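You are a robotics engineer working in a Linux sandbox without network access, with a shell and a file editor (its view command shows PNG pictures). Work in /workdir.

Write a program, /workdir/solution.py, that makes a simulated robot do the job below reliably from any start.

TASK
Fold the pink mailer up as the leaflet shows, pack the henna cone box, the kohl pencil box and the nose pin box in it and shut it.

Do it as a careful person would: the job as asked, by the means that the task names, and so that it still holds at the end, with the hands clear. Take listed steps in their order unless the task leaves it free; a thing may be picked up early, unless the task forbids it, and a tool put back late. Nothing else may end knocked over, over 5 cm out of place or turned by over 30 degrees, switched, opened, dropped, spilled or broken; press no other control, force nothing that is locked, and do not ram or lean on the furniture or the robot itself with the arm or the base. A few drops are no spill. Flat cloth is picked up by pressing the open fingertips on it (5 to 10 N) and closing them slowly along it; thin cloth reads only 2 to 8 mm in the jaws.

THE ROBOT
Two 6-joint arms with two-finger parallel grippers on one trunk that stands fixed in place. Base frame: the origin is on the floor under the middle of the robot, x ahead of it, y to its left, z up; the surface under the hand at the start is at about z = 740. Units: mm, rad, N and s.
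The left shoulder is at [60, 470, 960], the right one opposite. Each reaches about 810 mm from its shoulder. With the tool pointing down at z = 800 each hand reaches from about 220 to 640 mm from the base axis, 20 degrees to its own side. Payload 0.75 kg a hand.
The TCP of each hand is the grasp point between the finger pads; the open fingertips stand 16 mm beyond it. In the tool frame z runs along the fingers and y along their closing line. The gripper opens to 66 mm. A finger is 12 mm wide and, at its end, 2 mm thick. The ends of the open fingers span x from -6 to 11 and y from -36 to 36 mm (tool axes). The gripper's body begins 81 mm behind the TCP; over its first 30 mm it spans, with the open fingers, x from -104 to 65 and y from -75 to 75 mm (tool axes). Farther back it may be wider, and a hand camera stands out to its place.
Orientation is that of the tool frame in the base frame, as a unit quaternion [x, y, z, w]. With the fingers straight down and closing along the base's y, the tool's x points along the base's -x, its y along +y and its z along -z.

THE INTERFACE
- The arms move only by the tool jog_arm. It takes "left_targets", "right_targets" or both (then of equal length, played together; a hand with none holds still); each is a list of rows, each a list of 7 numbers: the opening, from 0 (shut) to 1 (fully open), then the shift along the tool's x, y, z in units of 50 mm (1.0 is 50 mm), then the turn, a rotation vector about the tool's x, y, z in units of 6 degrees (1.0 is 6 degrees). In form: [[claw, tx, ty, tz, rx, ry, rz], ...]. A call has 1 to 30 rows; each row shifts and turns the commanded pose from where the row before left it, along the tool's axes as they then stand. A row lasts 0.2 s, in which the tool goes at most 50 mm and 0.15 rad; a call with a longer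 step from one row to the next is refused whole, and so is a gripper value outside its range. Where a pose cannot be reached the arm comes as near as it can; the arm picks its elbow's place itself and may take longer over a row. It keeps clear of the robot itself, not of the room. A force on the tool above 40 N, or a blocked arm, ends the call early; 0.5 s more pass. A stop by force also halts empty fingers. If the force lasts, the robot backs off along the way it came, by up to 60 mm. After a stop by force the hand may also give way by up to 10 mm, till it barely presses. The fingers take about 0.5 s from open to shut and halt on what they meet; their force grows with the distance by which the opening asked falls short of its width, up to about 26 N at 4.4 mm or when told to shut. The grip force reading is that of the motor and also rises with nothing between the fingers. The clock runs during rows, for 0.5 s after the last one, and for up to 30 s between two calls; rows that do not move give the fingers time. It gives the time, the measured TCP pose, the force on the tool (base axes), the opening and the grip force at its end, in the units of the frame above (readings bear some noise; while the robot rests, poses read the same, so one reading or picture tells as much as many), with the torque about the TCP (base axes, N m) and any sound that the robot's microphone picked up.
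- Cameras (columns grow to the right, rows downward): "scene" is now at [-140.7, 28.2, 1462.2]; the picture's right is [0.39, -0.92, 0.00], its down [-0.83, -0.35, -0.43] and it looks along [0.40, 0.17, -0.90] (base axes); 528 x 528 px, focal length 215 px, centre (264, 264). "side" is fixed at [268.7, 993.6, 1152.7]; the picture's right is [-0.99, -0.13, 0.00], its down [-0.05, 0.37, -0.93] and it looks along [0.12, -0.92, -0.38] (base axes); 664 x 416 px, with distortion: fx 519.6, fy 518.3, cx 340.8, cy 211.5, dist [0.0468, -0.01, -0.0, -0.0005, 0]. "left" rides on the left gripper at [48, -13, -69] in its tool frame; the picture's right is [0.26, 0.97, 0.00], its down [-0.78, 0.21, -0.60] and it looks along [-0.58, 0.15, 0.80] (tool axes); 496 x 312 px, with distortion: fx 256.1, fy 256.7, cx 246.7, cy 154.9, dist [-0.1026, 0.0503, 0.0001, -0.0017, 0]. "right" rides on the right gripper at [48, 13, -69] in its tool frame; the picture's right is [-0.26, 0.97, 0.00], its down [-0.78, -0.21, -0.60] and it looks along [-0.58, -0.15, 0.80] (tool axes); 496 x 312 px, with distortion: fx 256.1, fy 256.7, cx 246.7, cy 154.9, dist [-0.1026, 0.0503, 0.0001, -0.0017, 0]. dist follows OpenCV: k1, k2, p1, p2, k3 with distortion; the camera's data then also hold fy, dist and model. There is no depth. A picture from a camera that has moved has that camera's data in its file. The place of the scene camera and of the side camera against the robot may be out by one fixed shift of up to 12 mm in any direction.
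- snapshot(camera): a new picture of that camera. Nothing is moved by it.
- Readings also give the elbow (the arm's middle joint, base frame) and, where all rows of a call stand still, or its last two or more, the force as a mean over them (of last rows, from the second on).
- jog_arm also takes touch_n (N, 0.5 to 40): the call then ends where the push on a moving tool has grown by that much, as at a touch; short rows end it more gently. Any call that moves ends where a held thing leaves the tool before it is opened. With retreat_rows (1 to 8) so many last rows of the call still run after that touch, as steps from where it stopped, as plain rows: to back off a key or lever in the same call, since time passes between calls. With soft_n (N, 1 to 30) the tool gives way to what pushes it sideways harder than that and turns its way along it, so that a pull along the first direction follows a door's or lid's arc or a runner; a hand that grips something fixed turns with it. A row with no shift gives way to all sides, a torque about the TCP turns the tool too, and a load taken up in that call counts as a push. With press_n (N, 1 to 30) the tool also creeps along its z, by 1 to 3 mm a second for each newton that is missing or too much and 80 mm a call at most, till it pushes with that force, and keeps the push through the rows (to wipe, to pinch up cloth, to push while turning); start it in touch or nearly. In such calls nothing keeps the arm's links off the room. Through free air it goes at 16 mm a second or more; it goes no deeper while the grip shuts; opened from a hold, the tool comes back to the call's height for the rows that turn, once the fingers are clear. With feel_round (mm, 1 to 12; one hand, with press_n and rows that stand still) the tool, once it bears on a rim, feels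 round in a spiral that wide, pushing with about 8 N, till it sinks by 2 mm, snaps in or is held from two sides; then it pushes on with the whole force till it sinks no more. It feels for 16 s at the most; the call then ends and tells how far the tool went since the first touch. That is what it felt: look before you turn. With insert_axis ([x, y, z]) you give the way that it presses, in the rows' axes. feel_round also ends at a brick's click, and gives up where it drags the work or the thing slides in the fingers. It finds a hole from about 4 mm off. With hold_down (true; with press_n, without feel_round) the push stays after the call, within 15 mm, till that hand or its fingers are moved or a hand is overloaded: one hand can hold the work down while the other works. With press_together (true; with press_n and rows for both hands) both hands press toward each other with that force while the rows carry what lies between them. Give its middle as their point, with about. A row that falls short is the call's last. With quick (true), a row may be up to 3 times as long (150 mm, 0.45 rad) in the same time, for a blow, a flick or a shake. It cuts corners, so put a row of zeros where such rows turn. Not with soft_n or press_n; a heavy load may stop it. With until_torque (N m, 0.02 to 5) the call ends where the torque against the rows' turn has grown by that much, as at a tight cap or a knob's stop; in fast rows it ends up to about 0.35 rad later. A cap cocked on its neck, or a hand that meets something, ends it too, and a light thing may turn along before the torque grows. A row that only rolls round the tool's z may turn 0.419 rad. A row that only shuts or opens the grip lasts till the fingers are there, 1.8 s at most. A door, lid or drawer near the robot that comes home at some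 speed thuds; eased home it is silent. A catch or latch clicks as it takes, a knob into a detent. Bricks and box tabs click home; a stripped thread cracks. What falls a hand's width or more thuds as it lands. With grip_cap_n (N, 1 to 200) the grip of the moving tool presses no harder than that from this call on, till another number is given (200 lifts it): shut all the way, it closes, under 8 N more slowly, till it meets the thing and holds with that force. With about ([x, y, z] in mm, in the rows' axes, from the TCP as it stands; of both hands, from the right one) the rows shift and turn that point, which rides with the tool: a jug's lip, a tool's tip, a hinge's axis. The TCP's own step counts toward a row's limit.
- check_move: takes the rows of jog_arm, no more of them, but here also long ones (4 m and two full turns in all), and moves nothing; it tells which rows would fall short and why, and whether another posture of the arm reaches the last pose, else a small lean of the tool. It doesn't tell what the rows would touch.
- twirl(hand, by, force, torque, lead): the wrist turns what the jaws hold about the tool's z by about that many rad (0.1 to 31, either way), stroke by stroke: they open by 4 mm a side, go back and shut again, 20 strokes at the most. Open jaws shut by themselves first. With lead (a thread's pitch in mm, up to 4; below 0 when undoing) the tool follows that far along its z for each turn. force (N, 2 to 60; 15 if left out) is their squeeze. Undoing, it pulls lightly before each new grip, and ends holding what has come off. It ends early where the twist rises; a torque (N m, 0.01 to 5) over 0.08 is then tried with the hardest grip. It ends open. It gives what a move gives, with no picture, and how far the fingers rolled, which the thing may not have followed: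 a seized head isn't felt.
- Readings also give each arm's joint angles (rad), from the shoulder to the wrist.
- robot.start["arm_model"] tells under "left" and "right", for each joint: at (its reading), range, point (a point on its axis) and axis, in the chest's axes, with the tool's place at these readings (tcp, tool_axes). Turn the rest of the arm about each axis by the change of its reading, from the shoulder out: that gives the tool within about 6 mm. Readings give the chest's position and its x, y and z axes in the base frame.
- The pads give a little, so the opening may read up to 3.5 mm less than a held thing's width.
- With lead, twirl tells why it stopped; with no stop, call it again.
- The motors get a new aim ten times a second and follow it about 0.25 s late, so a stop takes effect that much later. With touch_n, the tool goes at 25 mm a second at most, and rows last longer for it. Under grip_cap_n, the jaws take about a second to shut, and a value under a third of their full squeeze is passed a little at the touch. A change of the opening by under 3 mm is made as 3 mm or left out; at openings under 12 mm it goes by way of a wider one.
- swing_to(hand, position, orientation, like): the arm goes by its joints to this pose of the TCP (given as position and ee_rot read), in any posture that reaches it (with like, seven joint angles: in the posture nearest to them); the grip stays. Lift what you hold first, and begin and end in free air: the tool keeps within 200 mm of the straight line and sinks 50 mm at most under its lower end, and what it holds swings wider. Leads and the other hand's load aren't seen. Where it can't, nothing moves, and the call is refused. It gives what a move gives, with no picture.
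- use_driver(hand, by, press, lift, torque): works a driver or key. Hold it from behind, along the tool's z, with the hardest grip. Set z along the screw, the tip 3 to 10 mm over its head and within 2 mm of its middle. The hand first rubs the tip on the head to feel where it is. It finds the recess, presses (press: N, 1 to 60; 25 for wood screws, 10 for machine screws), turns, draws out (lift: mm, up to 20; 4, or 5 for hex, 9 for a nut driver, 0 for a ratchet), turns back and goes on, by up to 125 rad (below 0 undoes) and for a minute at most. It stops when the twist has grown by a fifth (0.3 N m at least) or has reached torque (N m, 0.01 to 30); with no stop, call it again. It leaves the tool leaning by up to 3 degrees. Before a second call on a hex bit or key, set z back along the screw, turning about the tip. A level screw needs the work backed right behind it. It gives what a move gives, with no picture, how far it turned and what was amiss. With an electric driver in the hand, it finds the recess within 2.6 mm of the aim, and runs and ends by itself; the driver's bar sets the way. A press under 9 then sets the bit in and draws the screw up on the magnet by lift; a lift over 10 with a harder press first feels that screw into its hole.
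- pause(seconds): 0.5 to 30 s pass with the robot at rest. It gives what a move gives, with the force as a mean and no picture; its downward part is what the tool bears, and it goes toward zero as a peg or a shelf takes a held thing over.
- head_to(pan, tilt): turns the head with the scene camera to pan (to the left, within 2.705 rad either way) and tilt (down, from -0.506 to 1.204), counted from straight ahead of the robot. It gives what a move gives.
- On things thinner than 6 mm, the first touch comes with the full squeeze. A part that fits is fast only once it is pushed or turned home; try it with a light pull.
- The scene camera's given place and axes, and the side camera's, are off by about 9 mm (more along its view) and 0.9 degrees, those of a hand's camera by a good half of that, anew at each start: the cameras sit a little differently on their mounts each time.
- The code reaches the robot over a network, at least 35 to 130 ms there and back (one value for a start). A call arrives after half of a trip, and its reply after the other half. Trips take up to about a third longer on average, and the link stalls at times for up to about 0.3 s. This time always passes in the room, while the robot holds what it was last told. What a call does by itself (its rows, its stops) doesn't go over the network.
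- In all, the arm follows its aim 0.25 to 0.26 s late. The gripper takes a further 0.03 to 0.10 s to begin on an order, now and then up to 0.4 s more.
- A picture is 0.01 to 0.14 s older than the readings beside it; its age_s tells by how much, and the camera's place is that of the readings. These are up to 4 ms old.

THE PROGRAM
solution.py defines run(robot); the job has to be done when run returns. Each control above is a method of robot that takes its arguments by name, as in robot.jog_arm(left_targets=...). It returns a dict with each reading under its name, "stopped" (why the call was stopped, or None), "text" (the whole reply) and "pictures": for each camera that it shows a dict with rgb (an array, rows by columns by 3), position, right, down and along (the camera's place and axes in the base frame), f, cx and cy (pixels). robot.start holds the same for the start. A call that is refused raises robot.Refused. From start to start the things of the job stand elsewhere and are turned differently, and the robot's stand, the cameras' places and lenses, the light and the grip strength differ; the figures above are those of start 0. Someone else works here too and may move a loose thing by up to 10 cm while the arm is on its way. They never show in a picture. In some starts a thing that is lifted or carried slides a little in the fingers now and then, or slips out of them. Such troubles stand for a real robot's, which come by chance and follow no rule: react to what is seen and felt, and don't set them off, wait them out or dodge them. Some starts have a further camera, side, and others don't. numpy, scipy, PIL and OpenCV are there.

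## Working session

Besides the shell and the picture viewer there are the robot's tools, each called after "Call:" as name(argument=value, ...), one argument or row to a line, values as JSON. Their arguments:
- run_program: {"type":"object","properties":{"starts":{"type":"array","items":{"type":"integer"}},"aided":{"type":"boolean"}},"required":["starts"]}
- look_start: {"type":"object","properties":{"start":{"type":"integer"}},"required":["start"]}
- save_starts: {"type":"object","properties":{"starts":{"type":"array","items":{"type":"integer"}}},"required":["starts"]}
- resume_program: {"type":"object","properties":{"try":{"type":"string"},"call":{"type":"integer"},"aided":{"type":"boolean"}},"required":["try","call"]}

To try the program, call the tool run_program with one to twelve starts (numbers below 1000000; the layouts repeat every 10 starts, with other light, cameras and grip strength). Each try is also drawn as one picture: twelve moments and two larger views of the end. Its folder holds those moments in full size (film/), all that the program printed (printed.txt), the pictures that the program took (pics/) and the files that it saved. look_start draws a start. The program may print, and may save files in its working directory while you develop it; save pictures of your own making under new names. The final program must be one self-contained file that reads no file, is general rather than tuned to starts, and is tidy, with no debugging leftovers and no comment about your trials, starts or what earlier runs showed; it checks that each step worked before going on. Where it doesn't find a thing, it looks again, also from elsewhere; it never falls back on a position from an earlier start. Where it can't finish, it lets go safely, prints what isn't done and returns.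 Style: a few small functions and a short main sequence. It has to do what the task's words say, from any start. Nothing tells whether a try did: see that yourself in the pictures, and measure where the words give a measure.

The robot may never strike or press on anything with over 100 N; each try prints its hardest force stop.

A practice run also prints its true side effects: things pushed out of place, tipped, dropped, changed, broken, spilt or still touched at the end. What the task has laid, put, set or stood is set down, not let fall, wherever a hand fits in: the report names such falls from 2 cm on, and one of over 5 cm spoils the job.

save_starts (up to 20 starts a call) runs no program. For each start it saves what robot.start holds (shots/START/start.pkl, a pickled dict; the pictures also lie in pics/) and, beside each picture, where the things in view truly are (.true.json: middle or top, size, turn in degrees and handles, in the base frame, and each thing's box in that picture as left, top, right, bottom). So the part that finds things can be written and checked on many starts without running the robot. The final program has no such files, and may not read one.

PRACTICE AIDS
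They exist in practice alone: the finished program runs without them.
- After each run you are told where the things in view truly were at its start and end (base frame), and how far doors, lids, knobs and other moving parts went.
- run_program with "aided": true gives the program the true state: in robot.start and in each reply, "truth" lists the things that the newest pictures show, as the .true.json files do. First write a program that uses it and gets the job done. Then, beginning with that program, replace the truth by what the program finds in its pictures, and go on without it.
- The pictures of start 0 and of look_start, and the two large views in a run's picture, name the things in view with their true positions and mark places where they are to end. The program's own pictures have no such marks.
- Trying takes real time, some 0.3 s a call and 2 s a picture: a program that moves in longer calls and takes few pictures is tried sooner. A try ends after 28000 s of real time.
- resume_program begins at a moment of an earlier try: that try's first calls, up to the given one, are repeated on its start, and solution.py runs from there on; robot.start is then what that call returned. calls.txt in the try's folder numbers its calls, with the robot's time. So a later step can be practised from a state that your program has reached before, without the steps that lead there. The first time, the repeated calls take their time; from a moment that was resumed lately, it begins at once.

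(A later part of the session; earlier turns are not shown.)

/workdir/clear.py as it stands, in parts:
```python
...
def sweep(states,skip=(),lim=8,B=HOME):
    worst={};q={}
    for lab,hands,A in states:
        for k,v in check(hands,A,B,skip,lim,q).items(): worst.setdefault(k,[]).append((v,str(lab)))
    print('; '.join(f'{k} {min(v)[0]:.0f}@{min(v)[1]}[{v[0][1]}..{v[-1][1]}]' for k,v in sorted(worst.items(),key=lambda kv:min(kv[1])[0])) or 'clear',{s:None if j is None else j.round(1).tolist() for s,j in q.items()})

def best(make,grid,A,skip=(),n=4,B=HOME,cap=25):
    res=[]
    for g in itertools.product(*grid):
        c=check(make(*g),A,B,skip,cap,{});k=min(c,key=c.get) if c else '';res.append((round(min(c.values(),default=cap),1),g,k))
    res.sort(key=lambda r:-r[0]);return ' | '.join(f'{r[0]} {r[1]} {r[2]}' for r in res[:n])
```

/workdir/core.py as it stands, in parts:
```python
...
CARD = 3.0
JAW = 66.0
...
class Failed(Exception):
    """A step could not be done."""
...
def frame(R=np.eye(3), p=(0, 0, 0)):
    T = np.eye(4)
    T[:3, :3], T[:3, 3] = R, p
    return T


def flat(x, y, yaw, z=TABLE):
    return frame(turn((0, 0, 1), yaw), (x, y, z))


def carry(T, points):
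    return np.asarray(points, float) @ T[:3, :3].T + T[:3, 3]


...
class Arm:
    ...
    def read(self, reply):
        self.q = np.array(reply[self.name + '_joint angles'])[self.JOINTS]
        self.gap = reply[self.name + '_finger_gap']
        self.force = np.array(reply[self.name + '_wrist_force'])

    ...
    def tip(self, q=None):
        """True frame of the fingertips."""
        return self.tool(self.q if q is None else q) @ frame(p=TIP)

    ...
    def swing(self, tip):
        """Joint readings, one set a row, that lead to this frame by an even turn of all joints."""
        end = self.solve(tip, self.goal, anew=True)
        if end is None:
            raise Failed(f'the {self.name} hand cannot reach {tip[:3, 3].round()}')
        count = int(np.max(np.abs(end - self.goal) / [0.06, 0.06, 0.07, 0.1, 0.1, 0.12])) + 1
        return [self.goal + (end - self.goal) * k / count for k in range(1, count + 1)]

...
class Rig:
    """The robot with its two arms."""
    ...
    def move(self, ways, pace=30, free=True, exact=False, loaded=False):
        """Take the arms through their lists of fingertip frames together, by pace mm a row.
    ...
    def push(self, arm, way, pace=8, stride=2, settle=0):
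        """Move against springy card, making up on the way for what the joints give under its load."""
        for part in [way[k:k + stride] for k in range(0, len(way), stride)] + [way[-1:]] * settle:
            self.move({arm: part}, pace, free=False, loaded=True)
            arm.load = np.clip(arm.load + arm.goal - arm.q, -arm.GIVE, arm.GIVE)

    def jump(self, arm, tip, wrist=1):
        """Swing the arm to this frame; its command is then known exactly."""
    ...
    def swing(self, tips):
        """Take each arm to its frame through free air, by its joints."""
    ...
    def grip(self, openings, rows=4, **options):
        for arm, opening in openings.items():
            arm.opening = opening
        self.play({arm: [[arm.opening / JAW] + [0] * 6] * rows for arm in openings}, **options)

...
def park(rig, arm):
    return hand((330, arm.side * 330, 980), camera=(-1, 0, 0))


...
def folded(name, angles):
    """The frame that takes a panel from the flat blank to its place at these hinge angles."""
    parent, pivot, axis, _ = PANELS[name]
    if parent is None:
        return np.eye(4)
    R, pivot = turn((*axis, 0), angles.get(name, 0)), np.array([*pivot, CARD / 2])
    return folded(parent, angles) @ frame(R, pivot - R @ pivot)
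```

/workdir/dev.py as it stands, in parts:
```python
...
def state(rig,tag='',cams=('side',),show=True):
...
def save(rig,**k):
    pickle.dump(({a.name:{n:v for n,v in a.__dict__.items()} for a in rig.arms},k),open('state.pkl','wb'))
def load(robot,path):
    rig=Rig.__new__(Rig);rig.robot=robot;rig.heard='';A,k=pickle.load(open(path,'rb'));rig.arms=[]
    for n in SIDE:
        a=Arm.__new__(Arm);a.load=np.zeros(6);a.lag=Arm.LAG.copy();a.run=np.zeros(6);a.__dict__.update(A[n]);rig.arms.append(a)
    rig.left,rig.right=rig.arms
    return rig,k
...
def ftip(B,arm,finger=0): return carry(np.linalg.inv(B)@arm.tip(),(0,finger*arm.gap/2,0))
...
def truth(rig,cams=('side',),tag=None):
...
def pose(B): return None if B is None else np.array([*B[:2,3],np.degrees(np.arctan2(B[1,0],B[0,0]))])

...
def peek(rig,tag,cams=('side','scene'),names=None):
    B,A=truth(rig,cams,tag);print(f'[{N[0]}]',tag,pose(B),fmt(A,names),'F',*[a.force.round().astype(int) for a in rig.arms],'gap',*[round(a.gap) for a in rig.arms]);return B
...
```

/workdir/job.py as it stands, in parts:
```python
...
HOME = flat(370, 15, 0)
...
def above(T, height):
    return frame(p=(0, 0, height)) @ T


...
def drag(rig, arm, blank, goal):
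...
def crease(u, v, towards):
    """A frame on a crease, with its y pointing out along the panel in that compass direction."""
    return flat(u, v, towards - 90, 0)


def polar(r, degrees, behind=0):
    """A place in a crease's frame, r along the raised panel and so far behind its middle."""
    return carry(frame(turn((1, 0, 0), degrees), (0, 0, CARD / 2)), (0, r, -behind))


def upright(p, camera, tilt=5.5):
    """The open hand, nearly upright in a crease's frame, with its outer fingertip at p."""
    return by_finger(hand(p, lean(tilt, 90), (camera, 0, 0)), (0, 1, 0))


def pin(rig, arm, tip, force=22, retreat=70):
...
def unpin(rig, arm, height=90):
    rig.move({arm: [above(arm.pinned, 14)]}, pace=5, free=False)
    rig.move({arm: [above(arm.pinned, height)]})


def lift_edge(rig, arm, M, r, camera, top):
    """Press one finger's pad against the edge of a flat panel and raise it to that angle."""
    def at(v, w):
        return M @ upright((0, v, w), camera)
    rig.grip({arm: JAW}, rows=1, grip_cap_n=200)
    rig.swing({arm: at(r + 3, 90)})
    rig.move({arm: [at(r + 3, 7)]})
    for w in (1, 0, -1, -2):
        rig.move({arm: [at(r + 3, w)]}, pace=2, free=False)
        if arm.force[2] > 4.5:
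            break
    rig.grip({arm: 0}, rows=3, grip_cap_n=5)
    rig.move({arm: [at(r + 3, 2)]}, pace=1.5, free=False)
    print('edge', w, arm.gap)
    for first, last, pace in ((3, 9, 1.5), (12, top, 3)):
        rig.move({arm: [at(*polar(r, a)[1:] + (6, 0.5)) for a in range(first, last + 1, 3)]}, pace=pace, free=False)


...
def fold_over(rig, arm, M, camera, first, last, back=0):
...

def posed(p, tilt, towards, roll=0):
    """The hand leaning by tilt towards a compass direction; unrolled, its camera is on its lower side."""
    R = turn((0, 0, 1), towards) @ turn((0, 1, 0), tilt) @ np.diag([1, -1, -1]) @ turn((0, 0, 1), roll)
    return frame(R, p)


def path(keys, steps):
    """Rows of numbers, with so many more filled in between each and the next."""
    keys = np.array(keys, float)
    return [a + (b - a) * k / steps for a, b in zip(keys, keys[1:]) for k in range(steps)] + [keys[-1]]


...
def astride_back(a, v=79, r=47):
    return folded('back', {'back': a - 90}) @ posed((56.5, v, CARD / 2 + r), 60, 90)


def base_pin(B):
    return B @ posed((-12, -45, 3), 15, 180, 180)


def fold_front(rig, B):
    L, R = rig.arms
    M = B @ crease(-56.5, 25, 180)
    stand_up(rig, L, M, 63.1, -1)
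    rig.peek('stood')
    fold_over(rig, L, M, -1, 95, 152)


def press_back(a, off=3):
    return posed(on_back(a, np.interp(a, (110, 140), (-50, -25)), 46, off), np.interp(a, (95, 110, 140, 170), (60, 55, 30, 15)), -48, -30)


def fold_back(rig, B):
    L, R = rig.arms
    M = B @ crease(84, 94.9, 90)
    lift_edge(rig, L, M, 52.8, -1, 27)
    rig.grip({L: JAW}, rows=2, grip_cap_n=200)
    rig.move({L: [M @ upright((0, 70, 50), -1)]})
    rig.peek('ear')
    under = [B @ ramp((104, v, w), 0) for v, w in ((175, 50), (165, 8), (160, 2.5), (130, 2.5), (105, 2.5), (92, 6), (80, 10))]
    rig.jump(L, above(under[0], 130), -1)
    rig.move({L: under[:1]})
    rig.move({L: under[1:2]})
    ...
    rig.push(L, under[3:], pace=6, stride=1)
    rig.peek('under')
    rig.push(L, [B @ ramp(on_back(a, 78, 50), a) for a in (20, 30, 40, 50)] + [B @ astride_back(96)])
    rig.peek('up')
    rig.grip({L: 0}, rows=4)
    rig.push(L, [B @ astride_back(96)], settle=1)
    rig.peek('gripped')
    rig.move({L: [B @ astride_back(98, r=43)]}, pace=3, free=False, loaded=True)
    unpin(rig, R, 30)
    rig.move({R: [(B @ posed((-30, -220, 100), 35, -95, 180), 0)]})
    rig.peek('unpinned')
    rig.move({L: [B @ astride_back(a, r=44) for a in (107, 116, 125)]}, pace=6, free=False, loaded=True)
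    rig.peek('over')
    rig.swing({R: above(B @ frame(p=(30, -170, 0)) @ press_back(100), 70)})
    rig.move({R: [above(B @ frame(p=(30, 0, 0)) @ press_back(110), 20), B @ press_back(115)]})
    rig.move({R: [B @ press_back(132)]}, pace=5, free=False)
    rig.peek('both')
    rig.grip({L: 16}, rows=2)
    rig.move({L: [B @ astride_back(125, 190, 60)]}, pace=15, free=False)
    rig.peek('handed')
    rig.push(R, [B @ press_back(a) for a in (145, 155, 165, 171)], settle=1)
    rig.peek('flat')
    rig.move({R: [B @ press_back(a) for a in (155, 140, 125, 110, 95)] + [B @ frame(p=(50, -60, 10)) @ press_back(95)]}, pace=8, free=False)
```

```bash
cd /workdir && cat > solution.py <<'E'
import sys; sys.path.insert(0,'/workdir')
from dev import *
from job import *
def run(robot):
    rig,k=load(robot,'/workdir/runs/031_start16/state.pkl');L,R=rig.arms;B,D=k['B'],k['D']
    try:
        rig.move({L:[above(L.tip(),40)]})
        pin(rig,R,B@posed((48,-30,3),40,-80,180),28)
        B=D@rig.peek('pinned')
        M=B@crease(-56.5,20,180);r=63.1
        at=lambda v,w:M@upright((0,v,w),-1)
        for cap,pace in ((7,1.5),(9,1.5)):
            rig.grip({L: JAW}, rows=3, grip_cap_n=200)
            rig.move({L:[at(r+3,70),at(r+3,7)]})
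            for w in (1, 0, -1, -2):
                rig.move({L: [at(r + 3, w)]}, pace=2, free=False)
                if L.force[2] > 4.5: break
            rig.grip({L: 0}, rows=3, grip_cap_n=cap)
            rig.move({L: [at(r + 2, 2)]}, pace=1.5, free=False)
            for a in (3,6,9,12,15,21,27,36,45,54):
                rig.move({L: [at(*polar(r, a)[1:] + (0, 0.5))]}, pace=pace, free=False)
                b,A=truth(rig);f=ftip(M,L,1)
                e=polar(r,A['front'],1.5)
                print(a,'front',A['front'],pose(D@b),'tip-corner',(f-e)[1:],'gap',L.gap,L.force,rig.reply['left_grip_force'])
                if L.gap<3 and A['front']<40: break
            else: break
        rig.move({L: [M @ upright((0, 30, 48), -1), M @ upright((0, 16, 43), -1)]}, pace=4, free=False)
        rig.peek('up')
        rig.grip({L: JAW}, rows=2, grip_cap_n=200)
        fold_over(rig, L, M, -1, 95, 152)
        rig.peek('rest')
        unpin(rig,R)
        B=D@rig.peek('front')
    finally: save(rig,B=B,D=D)
E
```

```text
(no output)
```

Call:
resume_program(
  try="031_start16",
  call=93,
  aided=true,
)

```text
start 16: the program ran to its end; ended at 277 s after 71 calls; force stops 0; side effects: none; picture: runs/033_start16/film.png
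truly, at the start (base frame, mm): pink mailer middle [330.0, 42.0, 741.0], turned -94.0 degrees; henna cone box middle [614.0, 385.0, 749.0], turned -178.0 degrees; pink mailer inside top [334.0, 42.0, 743.0], turned -94.0 degrees; kohl pencil box middle [559.0, -178.0, 748.0], turned -93.0 degrees; nose pin box middle [668.0, -114.0, 749.0], turned 90.0 degrees; pink mailer left outer wall middle [339.0, 172.0, 741.0], turned to -0.0 degrees (shut 90.0, open 0.0); pink mailer left wall top middle [341.0, 207.0, 741.0], turned to 0.0 degrees (shut 90.0, open 0.0); pink mailer left front ear middle [252.0, 168.0, 741.0], turned to -0.0 degrees (shut 90.0, open 0.0); pink mailer left inner wall middle [343.0, 241.0, 741.0], turned to 0.0 degrees (shut 90.0, open 0.0); pink mailer left back ear middle [424.0, 157.0, 741.0], turned to 0.0 degrees (shut 90.0, open 0.0); pink mailer front wall middle [243.0, 48.0, 741.0], turned to -0.0 degrees (shut 90.0, open 0.0); pink mailer right outer wall middle [322.0, -87.0, 741.0], turned to -0.0 degrees (shut 90.0, open 0.0); pink mailer right front ear middle [236.0, -72.0, 741.0], turned to -0.0 degrees (shut 90.0, open 0.0); pink mailer right wall top middle [320.0, -122.0, 741.0], turned to 0.0 degrees (shut 90.0, open 0.0); pink mailer right inner wall middle [317.0, -156.0, 741.0], turned to 0.0 degrees (shut 90.0, open 0.0); pink mailer back wall middle [418.0, 37.0, 741.0], turned to -0.0 degrees (shut 90.0, open 0.0)
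truly, at the end (base frame, mm): pink mailer middle [367.0, 12.0, 742.0], turned -93.0 degrees; henna cone box middle [614.0, 385.0, 749.0], turned -178.0 degrees; pink mailer inside top [371.0, 11.0, 743.0], turned -93.0 degrees; kohl pencil box middle [272.0, -388.0, 748.0], turned 90.0 degrees; nose pin box middle [668.0, -114.0, 749.0], turned 90.0 degrees; pink mailer front wall middle [303.0, 15.0, 772.0], turned to 75.0 degrees (shut 90.0, open 0.0); pink mailer back wall middle [455.0, 7.0, 741.0], turned to -0.0 degrees (shut 90.0, open 0.0); pink mailer right back ear middle [448.0, -112.0, 742.0], turned to 0.1 degrees (shut 90.0, open 0.0); pink mailer left front ear middle [308.0, 135.0, 770.0], turned to -2.3 degrees (shut 90.0, open 0.0); pink mailer right outer wall middle [361.0, -118.0, 742.0], turned to 0.0 degrees (shut 90.0, open 0.0); pink mailer right front ear middle [296.0, -105.0, 770.0], turned to -2.3 degrees (shut 90.0, open 0.0); pink mailer lid middle [541.0, 3.0, 742.0], turned to 0.0 degrees (shut 90.0, open 0.0); pink mailer right wall top middle [359.0, -153.0, 742.0], turned to -0.0 degrees (shut 90.0, open 0.0); pink mailer left outer wall middle [374.0, 142.0, 742.0], turned to 0.0 degrees (shut 90.0, open 0.0); pink mailer right lid wing middle [536.0, -107.0, 742.0], turned to 0.1 degrees (shut 90.0, open 0.0); pink mailer left back ear middle [460.0, 127.0, 742.0], turned to 0.1 degrees (shut 90.0, open 0.0)
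truly, parts that move: pink mailer left outer wall turns from 90 (shut) to 0 (open) degrees: -0 at the start, -0 to 0.1 on the way, 0 at the end; pink mailer left wall top turns from 90 (shut) to 0 (open) degrees: 0 at the start, 0 to 0 on the way, 0 at the end; pink mailer left front ear turns from 90 (shut) to 0 (open) degrees: -0 at the start, -14.7 to -0 on the way, -2.3 at the end; pink mailer left inner wall turns from 90 (shut) to 0 (open) degrees: 0 at the start, 0 to 0 on the way, 0 at the end; pink mailer left back ear turns from 90 (shut) to 0 (open) degrees: 0 at the start, 0 to 0.1 on the way, 0.1 at the end; pink mailer front wall turns from 90 (shut) to 0 (open) degrees: -0 at the start, -0 to 142.3 on the way, 75 at the end; pink mailer right outer wall turns from 90 (shut) to 0 (open) degrees: -0 at the start, -0 to 0.1 on the way, 0 at the end; pink mailer right front ear turns from 90 (shut) to 0 (open) degrees: -0 at the start, -14.7 to -0 on the way, -2.3 at the end
pin [ 4.7  7.1 24.2] [-0.8  0.   2.1]
[1] pinned [363.7  15.2  -1.9]  F [ 1  0 -2] [ 5  7 24] gap 66 66
3 front 2.2 [362.   14.7  -1.7] tip-corner [-1.9  0. ] gap 30.9 [-10.3   2.4  -3.3] 5.8
6 front 4.2 [362.7  14.4  -1.9] tip-corner [-2.6 -0.2] gap 27.2 [-10.9   2.9  -4. ] 5.4
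9 front 7.2 [362.7  14.2  -1.9] tip-corner [-2.7 -0.2] gap 27.2 [-10.6   1.   -3.2] 5.4
12 front 9.2 [363.   14.3  -2. ] tip-corner [-3.2 -0.2] gap 26.2 [-10.9   2.2  -5. ] 6.1
15 front 12.3 [363.2  14.   -2.1] tip-corner [-3.4 -0.3] gap 25.8 [-10.9   2.1  -4.1] 5.8
21 front 18.1 [365.   13.5  -2.3] tip-corner [-6.   0.8] gap 24.5 [-11.6   3.9  -4.2] 5.8
27 front 4.3 [365.   13.5  -2.3] tip-corner [-34.1  30.8] gap 11.6 [ 1.2 -1.8 -3.1] 0.1
36 front 4.3 [365.   13.5  -2.3] tip-corner [-46.3  39.5] gap 0.0 [ 0.7  0.6 -3.2] 0.0
3 front 6.7 [365.   13.3  -2.3] tip-corner [-6.2 -3.8] gap 32.0 [-8.8  5.8 -1.1] 7.4
6 front 9.2 [366.1  12.7  -2.7] tip-corner [-6.8 -3.7] gap 26.2 [-11.4   2.6  -2. ] 8.1
9 front 11.9 [366.8  12.7  -2.8] tip-corner [-7.7 -3.7] gap 22.1 [-10.    3.2  -2.2] 7.7
12 front 14.7 [367.7  12.4  -2.9] tip-corner [-8.4 -3.8] gap 18.7 [-11.7   3.3  -2.1] 8.4
15 front 17.1 [368.  12.  -3.] tip-corner [-8.8 -3.9] gap 16.7 [-12.9   4.   -1.8] 7.4
21 front 22.1 [368.2  11.9  -3.1] tip-corner [-9.5 -3.6] gap 13.3 [-12.3   4.7  -1.8] 7.6
27 front 33.0 [369.   11.6  -2.9] tip-corner [-9.7 -3.6] gap 9.2 [-12.5   6.   -0.6] 8.3
36 front 49.7 [369.   11.6  -2.9] tip-corner [-9.2 -5.2] gap 6.1 [-7.4  2.1  0.5] 7.4
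45 front 63.1 [369.   11.6  -2.9] tip-corner [-9.3 -4.3] gap 4.4 [-5.   2.4 -0.1] 6.9
54 front 75.1 [369.2  11.7  -3. ] tip-corner [-8.9 -3.5] gap 3.1 [-3.  -0.9 -8.9] 7.5
[2] up [371.7  12.   -3.5] front=94 F [-6  4 11] [ 6  3 26] gap 4 65
[3] over [371.7  12.   -3.4] front=142 Lfe=-15 Rfe=-15 F [-7  5 14] [ 6  3 26] gap 66 65
[4] rest [371.6  12.   -3.4] front=75 Rfe=-2 Lfe=-2 F [ 0  0 -3] [ 4 -1 29] gap 66 65
[5] front [367.1  11.7  -2.8] front=75 Lfe=-2 Rfe=-2 F [ 0  0 -3] [-1  0 -2] gap 66 66
```

```bash
cd /workdir
tail -3 runs/033_start16/calls.txt; cat > solution.py <<'E'
import sys; sys.path.insert(0,'/workdir')
from dev import *
from job import *
def run(robot):
    rig,k=load(robot,'/workdir/runs/033_start16/state.pkl');L,R=rig.arms;B,D=k['B'],k['D']
    try:
        rig.peek('start')
        pin(rig,R,B@posed((48,-30,3),40,-80,180),28)
        B=D@rig.peek('pinned')
        M=B@crease(-56.5,20,180)
        at=lambda a,r=43:M@upright(polar(r,a,2),-1)
        for hold,top in ((5,142),(25,142),(0,155)):
            rig.move({L:[above(at(70,75),30),at(65,75),at(65)]})
            rig.push(L,[at(a) for a in (85,100,115,130,top)],settle=2)
            rig.peek('over')
            if hold: robot.pause(seconds=hold)
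            rig.peek('held')
            rig.move({L:[at(a) for a in (130,115,100,85,70)]+[at(70,75)]},pace=10,free=False)
            rig.peek('rest')
        robot.pause(seconds=20)
        rig.peek('later')
        rig.move({L:[above(at(70,75),50)]})
        unpin(rig,R)
        B=D@rig.peek('front')
    finally: save(rig,B=B,D=D)
E
```

```text
162 276.9 s jog_arm
163 277.0 s snapshot
164 277.1 s snapshot
```

Call:
resume_program(
  try="033_start16",
  call=164,
  aided=true,
)

```text
start 16: the program crashed; ended at 348 s after 44 calls; force stops 1, the hardest at 40 N; side effects: eid box is still touched; eid box front is still touched; eid box back is still touched; picture: runs/034_start16/film.png
truly, at the start (base frame, mm): pink mailer middle [330.0, 42.0, 741.0], turned -94.0 degrees; henna cone box middle [614.0, 385.0, 749.0], turned -178.0 degrees; pink mailer inside top [334.0, 42.0, 743.0], turned -94.0 degrees; kohl pencil box middle [559.0, -178.0, 748.0], turned -93.0 degrees; nose pin box middle [668.0, -114.0, 749.0], turned 90.0 degrees; pink mailer left outer wall middle [339.0, 172.0, 741.0], turned to -0.0 degrees (shut 90.0, open 0.0); pink mailer left wall top middle [341.0, 207.0, 741.0], turned to 0.0 degrees (shut 90.0, open 0.0); pink mailer left front ear middle [252.0, 168.0, 741.0], turned to -0.0 degrees (shut 90.0, open 0.0); pink mailer left inner wall middle [343.0, 241.0, 741.0], turned to 0.0 degrees (shut 90.0, open 0.0); pink mailer left back ear middle [424.0, 157.0, 741.0], turned to 0.0 degrees (shut 90.0, open 0.0); pink mailer front wall middle [243.0, 48.0, 741.0], turned to -0.0 degrees (shut 90.0, open 0.0); pink mailer right outer wall middle [322.0, -87.0, 741.0], turned to -0.0 degrees (shut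 90.0, open 0.0); pink mailer right front ear middle [236.0, -72.0, 741.0], turned to -0.0 degrees (shut 90.0, open 0.0); pink mailer right wall top middle [320.0, -122.0, 741.0], turned to 0.0 degrees (shut 90.0, open 0.0); pink mailer right inner wall middle [317.0, -156.0, 741.0], turned to 0.0 degrees (shut 90.0, open 0.0); pink mailer back wall middle [418.0, 37.0, 741.0], turned to -0.0 degrees (shut 90.0, open 0.0)
truly, at the end (base frame, mm): pink mailer middle [369.0, 10.0, 741.0], turned -93.0 degrees; henna cone box middle [614.0, 385.0, 749.0], turned -178.0 degrees; pink mailer inside top [373.0, 10.0, 743.0], turned -93.0 degrees; kohl pencil box middle [272.0, -388.0, 748.0], turned 90.0 degrees; nose pin box middle [668.0, -114.0, 749.0], turned 90.0 degrees; pink mailer front wall middle [339.0, 12.0, 758.0], turned to 148.8 degrees (shut 90.0, open 0.0); pink mailer back wall middle [457.0, 5.0, 741.0], turned to -0.0 degrees (shut 90.0, open 0.0); pink mailer right back ear middle [449.0, -115.0, 742.0], turned to 0.9 degrees (shut 90.0, open 0.0); pink mailer right outer wall middle [362.0, -120.0, 742.0], turned to 0.4 degrees (shut 90.0, open 0.0); pink mailer left front ear middle [337.0, 126.0, 771.0], turned to -38.7 degrees (shut 90.0, open 0.0); pink mailer left outer wall middle [376.0, 140.0, 742.0], turned to 0.6 degrees (shut 90.0, open 0.0); pink mailer right front ear middle [324.0, -102.0, 771.0], turned to -38.7 degrees (shut 90.0, open 0.0); pink mailer left back ear middle [462.0, 125.0, 742.0], turned to 0.1 degrees (shut 90.0, open 0.0); pink mailer lid middle [543.0, 0.0, 742.0], turned to 0.0 degrees (shut 90.0, open 0.0); pink mailer right wall top middle [360.0, -155.0, 742.0], turned to -0.0 degrees (shut 90.0, open 0.0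); pink mailer right lid wing middle [538.0, -110.0, 742.0], turned to 0.1 degrees (shut 90.0, open 0.0)
truly, parts that move: pink mailer left outer wall turns from 90 (shut) to 0 (open) degrees: -0 at the start, -0 to 0.6 on the way, 0.6 at the end; pink mailer left wall top turns from 90 (shut) to 0 (open) degrees: 0 at the start, 0 to 0 on the way, 0 at the end; pink mailer left front ear turns from 90 (shut) to 0 (open) degrees: -0 at the start, -38.9 to -0 on the way, -38.7 at the end; pink mailer left inner wall turns from 90 (shut) to 0 (open) degrees: 0 at the start, 0 to 0 on the way, 0 at the end; pink mailer left back ear turns from 90 (shut) to 0 (open) degrees: 0 at the start, 0 to 0.1 on the way, 0.1 at the end; pink mailer front wall turns from 90 (shut) to 0 (open) degrees: -0 at the start, -0 to 148.9 on the way, 148.8 at the end; pink mailer right outer wall turns from 90 (shut) to 0 (open) degrees: -0 at the start, -0 to 0.4 on the way, 0.4 at the end; pink mailer right front ear turns from 90 (shut) to 0 (open) degrees: -0 at the start, -38.9 to -0 on the way, -38.7 at the end
[1] start [367.1  11.7  -2.8] front=75 Lfe=-2 Rfe=-2 F [ 0  0 -3] [-1  0 -2] gap 66 66
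pin [ 8.4  8.8 25.5] [0.5 0.5 2.6]
[2] pinned [367.2  11.6  -2.8] front=75 Lfe=-2 Rfe=-2 F [ 1  1 -3] [ 8  9 26] gap 66 66
[3] over [367.2  11.3  -2.9] front=140 Lfe=-11 Rfe=-11 F [-13   7   4] [ 8  7 26] gap 66 66
[4] held [367.5  11.2  -3.1] front=140 Lfe=-12 Rfe=-12 F [-13   7   4] [ 8  7 26] gap 66 66
[5] rest [367.5  11.2  -3.1] front=82 Lfe=-2 Rfe=-2 F [ 3 -5 -2] [ 5  5 28] gap 66 66
[6] over [367.4  11.1  -3. ] front=139 Lfe=-9 Rfe=-9 F [-7  3  5] [ 6  7 26] gap 66 66
[7] held [367.6  11.1  -3.1] front=140 Lfe=-10 Rfe=-10 F [-7  3  5] [ 6  7 26] gap 66 66
[8] rest [367.6  11.1  -3.1] front=82 Lfe=-3 Rfe=-3 F [ 4 -6 -2] [ 4  5 28] gap 66 66
Traceback (most recent call last):
  File "solution.py", line 14, in run
    rig.push(L,[at(a) for a in (85,100,115,130,top)],settle=2)
    ~~~~~~~~^^^^^^^^^^^^^^^^^^^^^^^^^^^^^^^^^^^^^^^^^^^^^^^^^^
  File "/workdir/core.py", line 262, in push
    self.move({arm: part}, pace, free=False, loaded=True)
    ~~~~~~~~~^^^^^^^^^^^^^^^^^^^^^^^^^^^^^^^^^^^^^^^^^^^^
  File "/workdir/core.py", line 248, in move
    self.play(rows)
    ~~~~~~~~~^^^^^^
  File "/workdir/dev.py", line 71, in _logged
    _play(self,rows,**o)
    ~~~~~^^^^^^^^^^^^^^^
  File "/workdir/core.py", line 222, in play
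    raise Failed(f"a move was cut short: {reply['stopped'] or [l for l in reply['text'].splitlines() if 'reach' in l]}")
core.Failed: a move was cut short: stopped in row 1 (right hand): the force on the tool passed its limit at 40 N (the readings are from after the stop); the commanded pose is now the measured one
```

```bash
cd /workdir
python - <<'E'
s=open('job.py').read()
a=s.index("def lift_edge"); b=s.index("def posed")
s=s[:a]+'''def lift_edge(rig, arm, M, r, camera, top, squeeze=5):
    """Press one finger's pad against the edge of a flat panel and raise it to that angle; tells if it held."""
    def at(v, w):
        return M @ upright((0, v, w), camera)
    rig.grip({arm: JAW}, rows=2, grip_cap_n=200)
    rig.swing({arm: at(r + 3, 90)})
    rig.move({arm: [at(r + 3, 9)]})
    for w in (1, 0, -1, -2):
        rig.move({arm: [at(r + 3, w)]}, pace=2, free=False)
        if arm.force[2] > 4.5:
            break
    rig.grip({arm: 0}, rows=3, grip_cap_n=squeeze)
    rig.move({arm: [at(r + 3, 2)]}, pace=1.5, free=False)
    for first, last, pace in ((3, 9, 1.5), (12, min(top, 30), 2), (33, top, 4)):
        if first <= last:
            held = arm.gap > 8
            rig.move({arm: [at(*polar(r, a)[1:] + (16 - 2 * squeeze, 0.5)) for a in range(first, last + 1, 3)]}, pace=pace, free=False)
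            print('lift', w, last, arm.gap, arm.force)
    return held


def fold_over(rig, arm, M, camera, first, last):
    def at(a, r=43):
        return M @ upright(polar(r, a, 2), camera)
    rig.push(arm, [at(a) for a in (*range(first, last, 15), last)], settle=1)
    rig.robot.pause(seconds=4)
    rig.peek('over')
    rig.move({arm: [at(a) for a in range(last, 70, -15)] + [at(70), at(70, 75), above(at(70, 75), 40)]}, pace=12, free=False)


'''+s[b:]
a=s.index("def fold_front"); b=s.index("def press_back")
s=s[:a]+'''def fold_front(rig):
    L, R = rig.arms
    pin(rig, R, rig.locate() @ posed((50, -30, 3), 40, -80, 180), 26)
    for squeeze in (7, 6, 8, 7):
        M = rig.locate() @ crease(-56.5, 20, 180)
        if lift_edge(rig, L, M, 63.1, -1, 54, squeeze):
            break
    else:
        raise Failed('the front wall could not be lifted')
    rig.move({L: [M @ upright((0, 30, 48), -1), M @ upright((0, 16, 43), -1)]}, pace=4, free=False)
    rig.grip({L: JAW}, rows=2, grip_cap_n=200)
    rig.peek('up')
    fold_over(rig, L, rig.locate() @ crease(-56.5, 20, 180), -1, 85, 146)
    rig.swing({L: park(rig, L)})
    unpin(rig, R, 110)


'''+s[b:]
s=s.replace('''def fold_back(rig, B):
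    L, R = rig.arms
''','''def fold_back(rig):
    L, R = rig.arms
    pin(rig, R, base_pin(rig.locate()), retreat=110)
    B = rig.locate()
''')
s=s.replace("""    unpin(rig, R, 30)
    rig.move({R: [(B @ posed((-30, -220, 100), 35, -95, 180), 0)]})""","""    unpin(rig, R, 30)
    rig.move({R: [B @ frame(p=(-25, -20, 90)) @ np.linalg.inv(B) @ R.pinned, (B @ posed((-40, -220, 110), 35, -95, 180), 0)]})""")
s=s.replace("for a in (107, 116, 125)]","for a in (107, 114, 120)]").replace("astride_back(125, 190, 60)","astride_back(120, 190, 60)")
s=s.replace("""    rig.swing({R: above(B @ frame(p=(30, -170, 0))""","""    B0, B = B, rig.locate()
    rig.swing({R: above(B @ frame(p=(30, -170, 0))""").replace("[B @ astride_back(120, 190, 60)]","[B0 @ astride_back(120, 190, 60)]")
s=s.replace("""    rig.push(R, [B @ press_back(a) for a in (145, 155, 165, 171)], settle=1)
""","""    B = rig.locate()
    rig.push(R, [B @ press_back(a) for a in (138, 146)], settle=1)
    rig.robot.pause(seconds=4)
""").replace("(155, 140, 125, 110, 95)]","(140, 125, 110, 95)]")
s+='''    rig.move({L: [above(L.tip(L.goal), 130)]})
    rig.jump(L, park(rig, L))
    rig.move({R: [B @ frame(p=(50, -160, 90)) @ press_back(95)]})
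    rig.swing({R: park(rig, R)})
'''
open('job.py','w').write(s)
d=open('dev.py').read()
d+='''
def locate(rig):
    B,A=truth(rig,('side','scene'));return rig.D@B
Rig.locate=locate
def mark(rig,tag):
    B=rig.peek('== '+tag);c=rig.robot.snapshot(camera='side')['clock']
    pickle.dump(({a.name:dict(a.__dict__) for a in rig.arms},dict(B=rig.D@B,D=rig.D,clock=c)),open(f'state_{tag}.pkl','wb'))
Rig.mark=mark
def resume(robot,run,tag=None):
    import glob
    rig,k=load(robot,glob.glob(f'/workdir/runs/{run}*')[0]+(f'/state_{tag}.pkl' if tag else '/state.pkl'));rig.D=k['D'];return rig
def steps(rig,*fs):
    try:
        for f in fs: f(rig);rig.mark(f.__name__)
    except (Failed,rig.robot.Refused) as e:
        import traceback;print('FAILED',str(e)[:200],[f'{t.name}:{t.lineno}' for t in traceback.extract_tb(e.__traceback__)][1:4]);rig.peek('failed')
    finally: save(rig,B=rig.locate(),D=rig.D)
'''
open('dev.py','w').write(d)
E
cat > mk.py <<'E'
import sys,glob,pickle
d=sorted(glob.glob('runs/*'))[-1] if len(sys.argv)<2 else glob.glob(f'runs/{sys.argv[1]}*')[0]
C=[l.split() for l in open(d+'/calls.txt') if l[:1].isdigit()]
for f in glob.glob(d+'/state_*.pkl'):
    c=pickle.load(open(f,'rb'))[1]['clock'];print(d,f.split('state_')[1][:-4],[l[0] for l in C if l[3]=='snapshot' and abs(float(l[1])-c)<0.11][-1:])
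E
cat > solution.py <<'E'
import sys; sys.path.insert(0,'/workdir')
from dev import *
from job import *
def run(robot):
    rig=resume(robot,'025');L,R=rig.arms
    def home(rig):
        drag(rig,L,rig.locate(),HOME);rig.swing({L:park(rig,L)})
    steps(rig,home,fold_front,fold_back)
E
cat > t7.py <<'E'
from clear import *
B=flat(352,15,0)
def earp(wall,s,a,r=42,w=14,off=2):
    k=1 if wall=='back' else -1
    A={wall:85,(wall+' ear',s):a}
    return carry(folded((wall+' ear',s),A),(k*(56.5+w),s*(94.9+r),1.5-off)),A
for wall in ('front','back'):
  k=1 if wall=='back' else -1
  for a in (-8,45,90,158):
    p,A=earp(wall,1,a);A={'front':85,'back':85,('front ear',1):93*(k>0),**A}
    print(wall,a,best(lambda t,az,roll:{1:(B@posed(p,t,90+k*az,roll),0)},[(25,35,45,55),(-40,-20,0,20,40),(0,90,180,-90)],A,skip=('tip','fin+/table','fin-/table','fin+/Lo','fin-/Lo','fin+/base','fin-/base',f'fin+/L{wall[0]}e',f'fin-/L{wall[0]}e'),n=7,B=B,cap=18))
E
python t7.py
```

```text
front -8 18 (25, 0, 0)  | 18 (25, 0, 180)  | 18 (25, 0, -90)  | 18 (25, 20, 0)  | 18 (25, 20, 90)  | 18 (25, 20, 180)  | 18 (25, 40, 0) 
front 45 18 (25, -20, 0)  | 18 (25, -20, 180)  | 18 (25, -20, -90)  | 18 (25, 0, 0)  | 18 (25, 0, 180)  | 18 (25, 20, 90)  | 18 (35, -20, 0) 
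front 90 18 (25, -20, 90)  | 18 (25, -20, 180)  | 18 (35, -20, 0)  | 18 (35, -20, 90)  | 18 (35, -20, 180)  | 18 (35, -20, -90)  | 18 (35, 0, 90) 
front 158 6.6 (45, 20, 90) Lfin+/front | 5.9 (25, 40, 0) Lfin-/front | 5.5 (25, 40, 90) Lfin+/front | 5.2 (35, 20, 0) Lfin-/front | 4.3 (35, 20, 90) Lfin+/front | 3.8 (25, 20, 180) Lfin+/front | 3.8 (35, 20, 180) Lrail/Lw
back -8 17.1 (45, 40, 0) Ld405/Lw | 15.7 (45, 20, 0) Ld405/Lw | 14.7 (45, 0, 0) Ld405/Lw | 14.7 (55, -40, 0) Lcam/table | 14.7 (55, -20, 0) Lcam/table | 14.7 (55, 0, 0) Lcam/table | 14.0 (45, -20, 0) Ld405/Lw
back 45 18 (35, 0, 90)  | 18 (35, 20, 90)  | 18 (45, 0, 0)  | 18 (45, 0, 90)  | 18 (45, 20, 0)  | 18 (45, 20, 90)  | 18 (45, 20, -90) 
back 90 16.2 (45, 0, -90) Lfin-/Lfe | 16.0 (55, 0, 0) Lcam/Li | 15.1 (45, 0, 90) Lfin+/Lfe | 14.2 (45, 0, 180) Ld405/table | 14.0 (55, 20, 0) Lfin-/Lfe | 13.5 (45, 20, -90) Lfin-/Lfe | 12.8 (45, 20, 180) Lfin+/Lfe
back 158 8.4 (45, 20, 90) Lfin-/Lfe | 5.6 (55, 20, 0) Lrail/Lfe | 2.8 (55, 0, 90) Lrail/Li | 2.8 (55, 20, 90) Lrail/Lo | 2.8 (55, 20, -90) Lrail/Lo | 1.8 (45, 0, 90) Lbody/Lw | 0.8 (45, 20, -90) Ld405/Lw
```

Call:
resume_program(
  try="025_start16",
  call=51,
  aided=true,
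)

```text
start 16: the program crashed; ended at 132 s after 16 calls; force stops 0; side effects: none; picture: runs/035_start16/film.png
truly, at the start (base frame, mm): pink mailer middle [330.0, 42.0, 741.0], turned -94.0 degrees; henna cone box middle [614.0, 385.0, 749.0], turned -178.0 degrees; pink mailer inside top [334.0, 42.0, 743.0], turned -94.0 degrees; kohl pencil box middle [559.0, -178.0, 748.0], turned -93.0 degrees; nose pin box middle [668.0, -114.0, 749.0], turned 90.0 degrees; pink mailer left outer wall middle [339.0, 172.0, 741.0], turned to -0.0 degrees (shut 90.0, open 0.0); pink mailer left wall top middle [341.0, 207.0, 741.0], turned to 0.0 degrees (shut 90.0, open 0.0); pink mailer left front ear middle [252.0, 168.0, 741.0], turned to -0.0 degrees (shut 90.0, open 0.0); pink mailer left inner wall middle [343.0, 241.0, 741.0], turned to 0.0 degrees (shut 90.0, open 0.0); pink mailer left back ear middle [424.0, 157.0, 741.0], turned to 0.0 degrees (shut 90.0, open 0.0); pink mailer front wall middle [243.0, 48.0, 741.0], turned to -0.0 degrees (shut 90.0, open 0.0); pink mailer right outer wall middle [322.0, -87.0, 741.0], turned to -0.0 degrees (shut 90.0, open 0.0); pink mailer right front ear middle [236.0, -72.0, 741.0], turned to -0.0 degrees (shut 90.0, open 0.0); pink mailer right wall top middle [320.0, -122.0, 741.0], turned to 0.0 degrees (shut 90.0, open 0.0); pink mailer right inner wall middle [317.0, -156.0, 741.0], turned to 0.0 degrees (shut 90.0, open 0.0); pink mailer back wall middle [418.0, 37.0, 741.0], turned to -0.0 degrees (shut 90.0, open 0.0)
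truly, at the end (base frame, mm): pink mailer middle [367.0, 17.0, 742.0], turned -92.0 degrees; henna cone box middle [614.0, 385.0, 749.0], turned -178.0 degrees; pink mailer inside top [371.0, 17.0, 743.0], turned -92.0 degrees; kohl pencil box middle [272.0, -388.0, 748.0], turned 90.0 degrees; nose pin box middle [668.0, -114.0, 749.0], turned 90.0 degrees; scrap tray middle [423.0, -320.0, 751.0], turned -90.0 degrees; pink mailer left inner wall middle [374.0, 216.0, 742.0], turned to -0.0 degrees (shut 90.0, open 0.0); pink mailer right inner wall middle [360.0, -182.0, 742.0], turned to -0.0 degrees (shut 90.0, open 0.0); pink mailer left wall top middle [373.0, 182.0, 742.0], turned to -0.0 degrees (shut 90.0, open 0.0); pink mailer right wall top middle [361.0, -148.0, 742.0], turned to -0.0 degrees (shut 90.0, open 0.0); pink mailer left outer wall middle [371.0, 147.0, 742.0], turned to 0.0 degrees (shut 90.0, open 0.0); pierced copper dome middle [543.0, -350.0, 769.0], turned 90.0 degrees; pink mailer left front ear middle [284.0, 140.0, 742.0], turned to 0.0 degrees (shut 90.0, open 0.0); incense burner middle [423.0, -550.0, 771.0], turned -90.0 degrees; pink mailer right outer wall middle [362.0, -113.0, 742.0], turned to 0.0 degrees (shut 90.0, open 0.0); pink mailer left back ear middle [458.0, 134.0, 742.0], turned to 0.0 degrees (shut 90.0, open 0.0)
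truly, parts that move: pink mailer left outer wall turns from 90 (shut) to 0 (open) degrees: -0 at the start, -0 to -0 on the way, 0 at the end; pink mailer left wall top turns from 90 (shut) to 0 (open) degrees: 0 at the start, 0 to 0 on the way, -0 at the end; pink mailer left front ear turns from 90 (shut) to 0 (open) degrees: -0 at the start, -0 to -0 on the way, 0 at the end; pink mailer left inner wall turns from 90 (shut) to 0 (open) degrees: 0 at the start, 0 to 0 on the way, -0 at the end; pink mailer left back ear turns from 90 (shut) to 0 (open) degrees: 0 at the start, 0 to 0 on the way, 0 at the end; pink mailer front wall turns from 90 (shut) to 0 (open) degrees: -0 at the start, -0 to 0.1 on the way, 0.1 at the end; pink mailer right outer wall turns from 90 (shut) to 0 (open) degrees: -0 at the start, -0 to 0.1 on the way, 0 at the end; pink mailer right front ear turns from 90 (shut) to 0 (open) degrees: -0 at the start, -0 to -0 on the way, 0 at the end
press [ 2.6 -2.1 13.1]
dragged [-8.   3.8 15.3] [-4.9 28.2  6.3]
[1] == home [366.9  17.   -2. ]  F [ 5 -3  0] [ 1  0 -2] gap 66 44
Traceback (most recent call last):
  File "solution.py", line 8, in run
    steps(rig,home,fold_front,fold_back)
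    ~~~~~^^^^^^^^^^^^^^^^^^^^^^^^^^^^^^^
  File "/workdir/dev.py", line 92, in steps
    for f in fs: f(rig);rig.mark(f.__name__)
                        ~~~~~~~~^^^^^^^^^^^^
  File "/workdir/dev.py", line 84, in mark
    B=rig.peek('== '+tag);c=rig.robot.snapshot(camera='side')['clock']
                            ~~~~~~~~~~~~~~~~~~~~~~~~~~~~~~~~~^^^^^^^^^
KeyError: 'clock'
```

```bash
cd /workdir && sed -i "s/c=rig.robot.snapshot(camera='side')\['clock'\]/c=rig.robot.pause(seconds=0.5)['clock']/" dev.py && sed -i "s/l\[3\]=='snapshot'/l[3]=='pause'/" mk.py
cat >> job.py <<'E'


def on_ear(wall, s, a, r=42, w=14, off=2):
    """A place just behind an ear that is bent in by the angle a."""
    k = 1 if wall == 'back' else -1
    return carry(folded((wall + ' ear', s), {wall: 85, (wall + ' ear', s): a}), (k * (56.5 + w), s * (94.9 + r), CARD / 2 - off))
E
cat > t7.py <<'E'
from clear import *
B=flat(352,15,0)
for s in (1,-1):
 for wall in ('front','back'):
  k=1 if wall=='back' else -1;n='LR'[s<0];m='RL'[s<0]
  for t,az,roll in ((45,20,90),(45,20,-90)):
    print(s,wall,t,az,roll,end=': ')
    sweep([(a,{s:(B@posed(on_ear(wall,s,a),t,s*(90+k*az),roll),0),-s:(B@posed((-12,-45*s,3),15,180,180),66)},{'front':85,'back':85,('front ear',s):93*(k>0),(wall+' ear',s):a}) for a in (-25,-8,20,45,90,120,158)],skip=('tip','fin+/table','fin-/table',f'fin+/{n}o',f'fin-/{n}o',m+'fin','fin+/base','fin-/base',f'fin+/{n}{wall[0]}e',f'fin-/{n}{wall[0]}e'),B=B,lim=12)
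E
python t7.py
```

```text
1 front 45 20 90: Lcam/Lw 0@120[120..120]; Lcam/Lbe 5@120[120..120]; Lfin+/front 7@158[158..158]; hands 9@158[158..158]; Lfin-/front 10@158[158..158]; Ld405/plate 11@-25[-25..-25] {1: [0.7, 0.7, 1.9, 1.3, 0.8, 2.4], -1: [1.1, 0.8, 1.4, -0.3, 0.8, -1.8]}
1 front 45 20 -90: Ld405/Lw 0@120[90..158]; Ld405/lid 0@158[158..158]; hands 8@158[158..158]; Lfin-/front 12@158[158..158] {1: [0.7, 0.7, 1.9, 1.3, 0.8, -0.7], -1: [1.1, 0.8, 1.4, -0.3, 0.8, -1.8]}
1 back 45 20 90: Lrail/Lw 1@-25[-25..-8]; Lfin+/Lfe 2@120[90..120]; Lfin-/Lfe 2@120[120..158]; Lfin+/back 12@158[158..158] {1: [0.7, 0.6, 2.0, 2.1, 0.4, 2.2], -1: [1.1, 0.8, 1.4, -0.3, 0.8, -1.8]}
1 back 45 20 -90: Ld405/Lw 1@158[158..158]; Lrail/Lw 1@-25[-25..20]; Lfin-/Lw 5@158[158..158]; Lfin-/lid 6@158[158..158]; Lfin-/back 7@158[158..158]; Lfin+/Lfe 7@120[120..120]; Lfin-/Lfe 7@120[120..120]; Lrail/lid 9@158[158..158]; Lfin+/back 10@158[158..158] {1: [0.7, 0.6, 2.0, 2.0, 0.4, -0.9], -1: [1.1, 0.8, 1.4, -0.3, 0.8, -1.8]}
-1 front 45 20 90: Rd405/Rw 0@120[90..158]; Rd405/lid 0@158[158..158]; hands 8@158[158..158]; Rfin+/front 12@158[158..158] {-1: [0.7, 0.7, 1.8, 1.3, 0.8, -0.6], 1: [1.1, 0.7, 1.6, -0.3, 0.8, -1.8]}
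-1 front 45 20 -90: Rcam/Rw 0@120[120..120]; Rcam/Rbe 5@120[120..120]; Rfin-/front 7@158[158..158]; hands 9@158[158..158]; Rfin+/front 10@158[158..158]; Rd405/plate 11@-25[-25..-25] {-1: [0.8, 0.7, 1.8, 1.3, 0.7, 2.5], 1: [1.1, 0.7, 1.6, -0.3, 0.8, -1.8]}
-1 back 45 20 90: Rd405/Rw 1@158[158..158]; Rrail/Rw 1@-25[-25..20]; Rfin+/Rw 5@158[158..158]; Rfin+/lid 6@158[158..158]; Rfin+/back 7@158[158..158]; Rfin+/Rfe 7@120[120..120]; Rfin-/Rfe 7@120[120..120]; Rrail/lid 9@158[158..158]; Rfin-/back 10@158[158..158] {-1: [0.8, 0.7, 1.9, 2.0, 0.3, -0.8], 1: [1.1, 0.7, 1.6, -0.3, 0.8, -1.8]}
-1 back 45 20 -90: Rrail/Rw 1@-25[-25..-8]; Rfin-/Rfe 2@120[90..120]; Rfin+/Rfe 2@120[120..158]; Rfin-/back 12@158[158..158] {-1: [0.8, 0.7, 1.9, 2.0, 0.3, 2.3], 1: [1.1, 0.7, 1.6, -0.3, 0.8, -1.8]}
```

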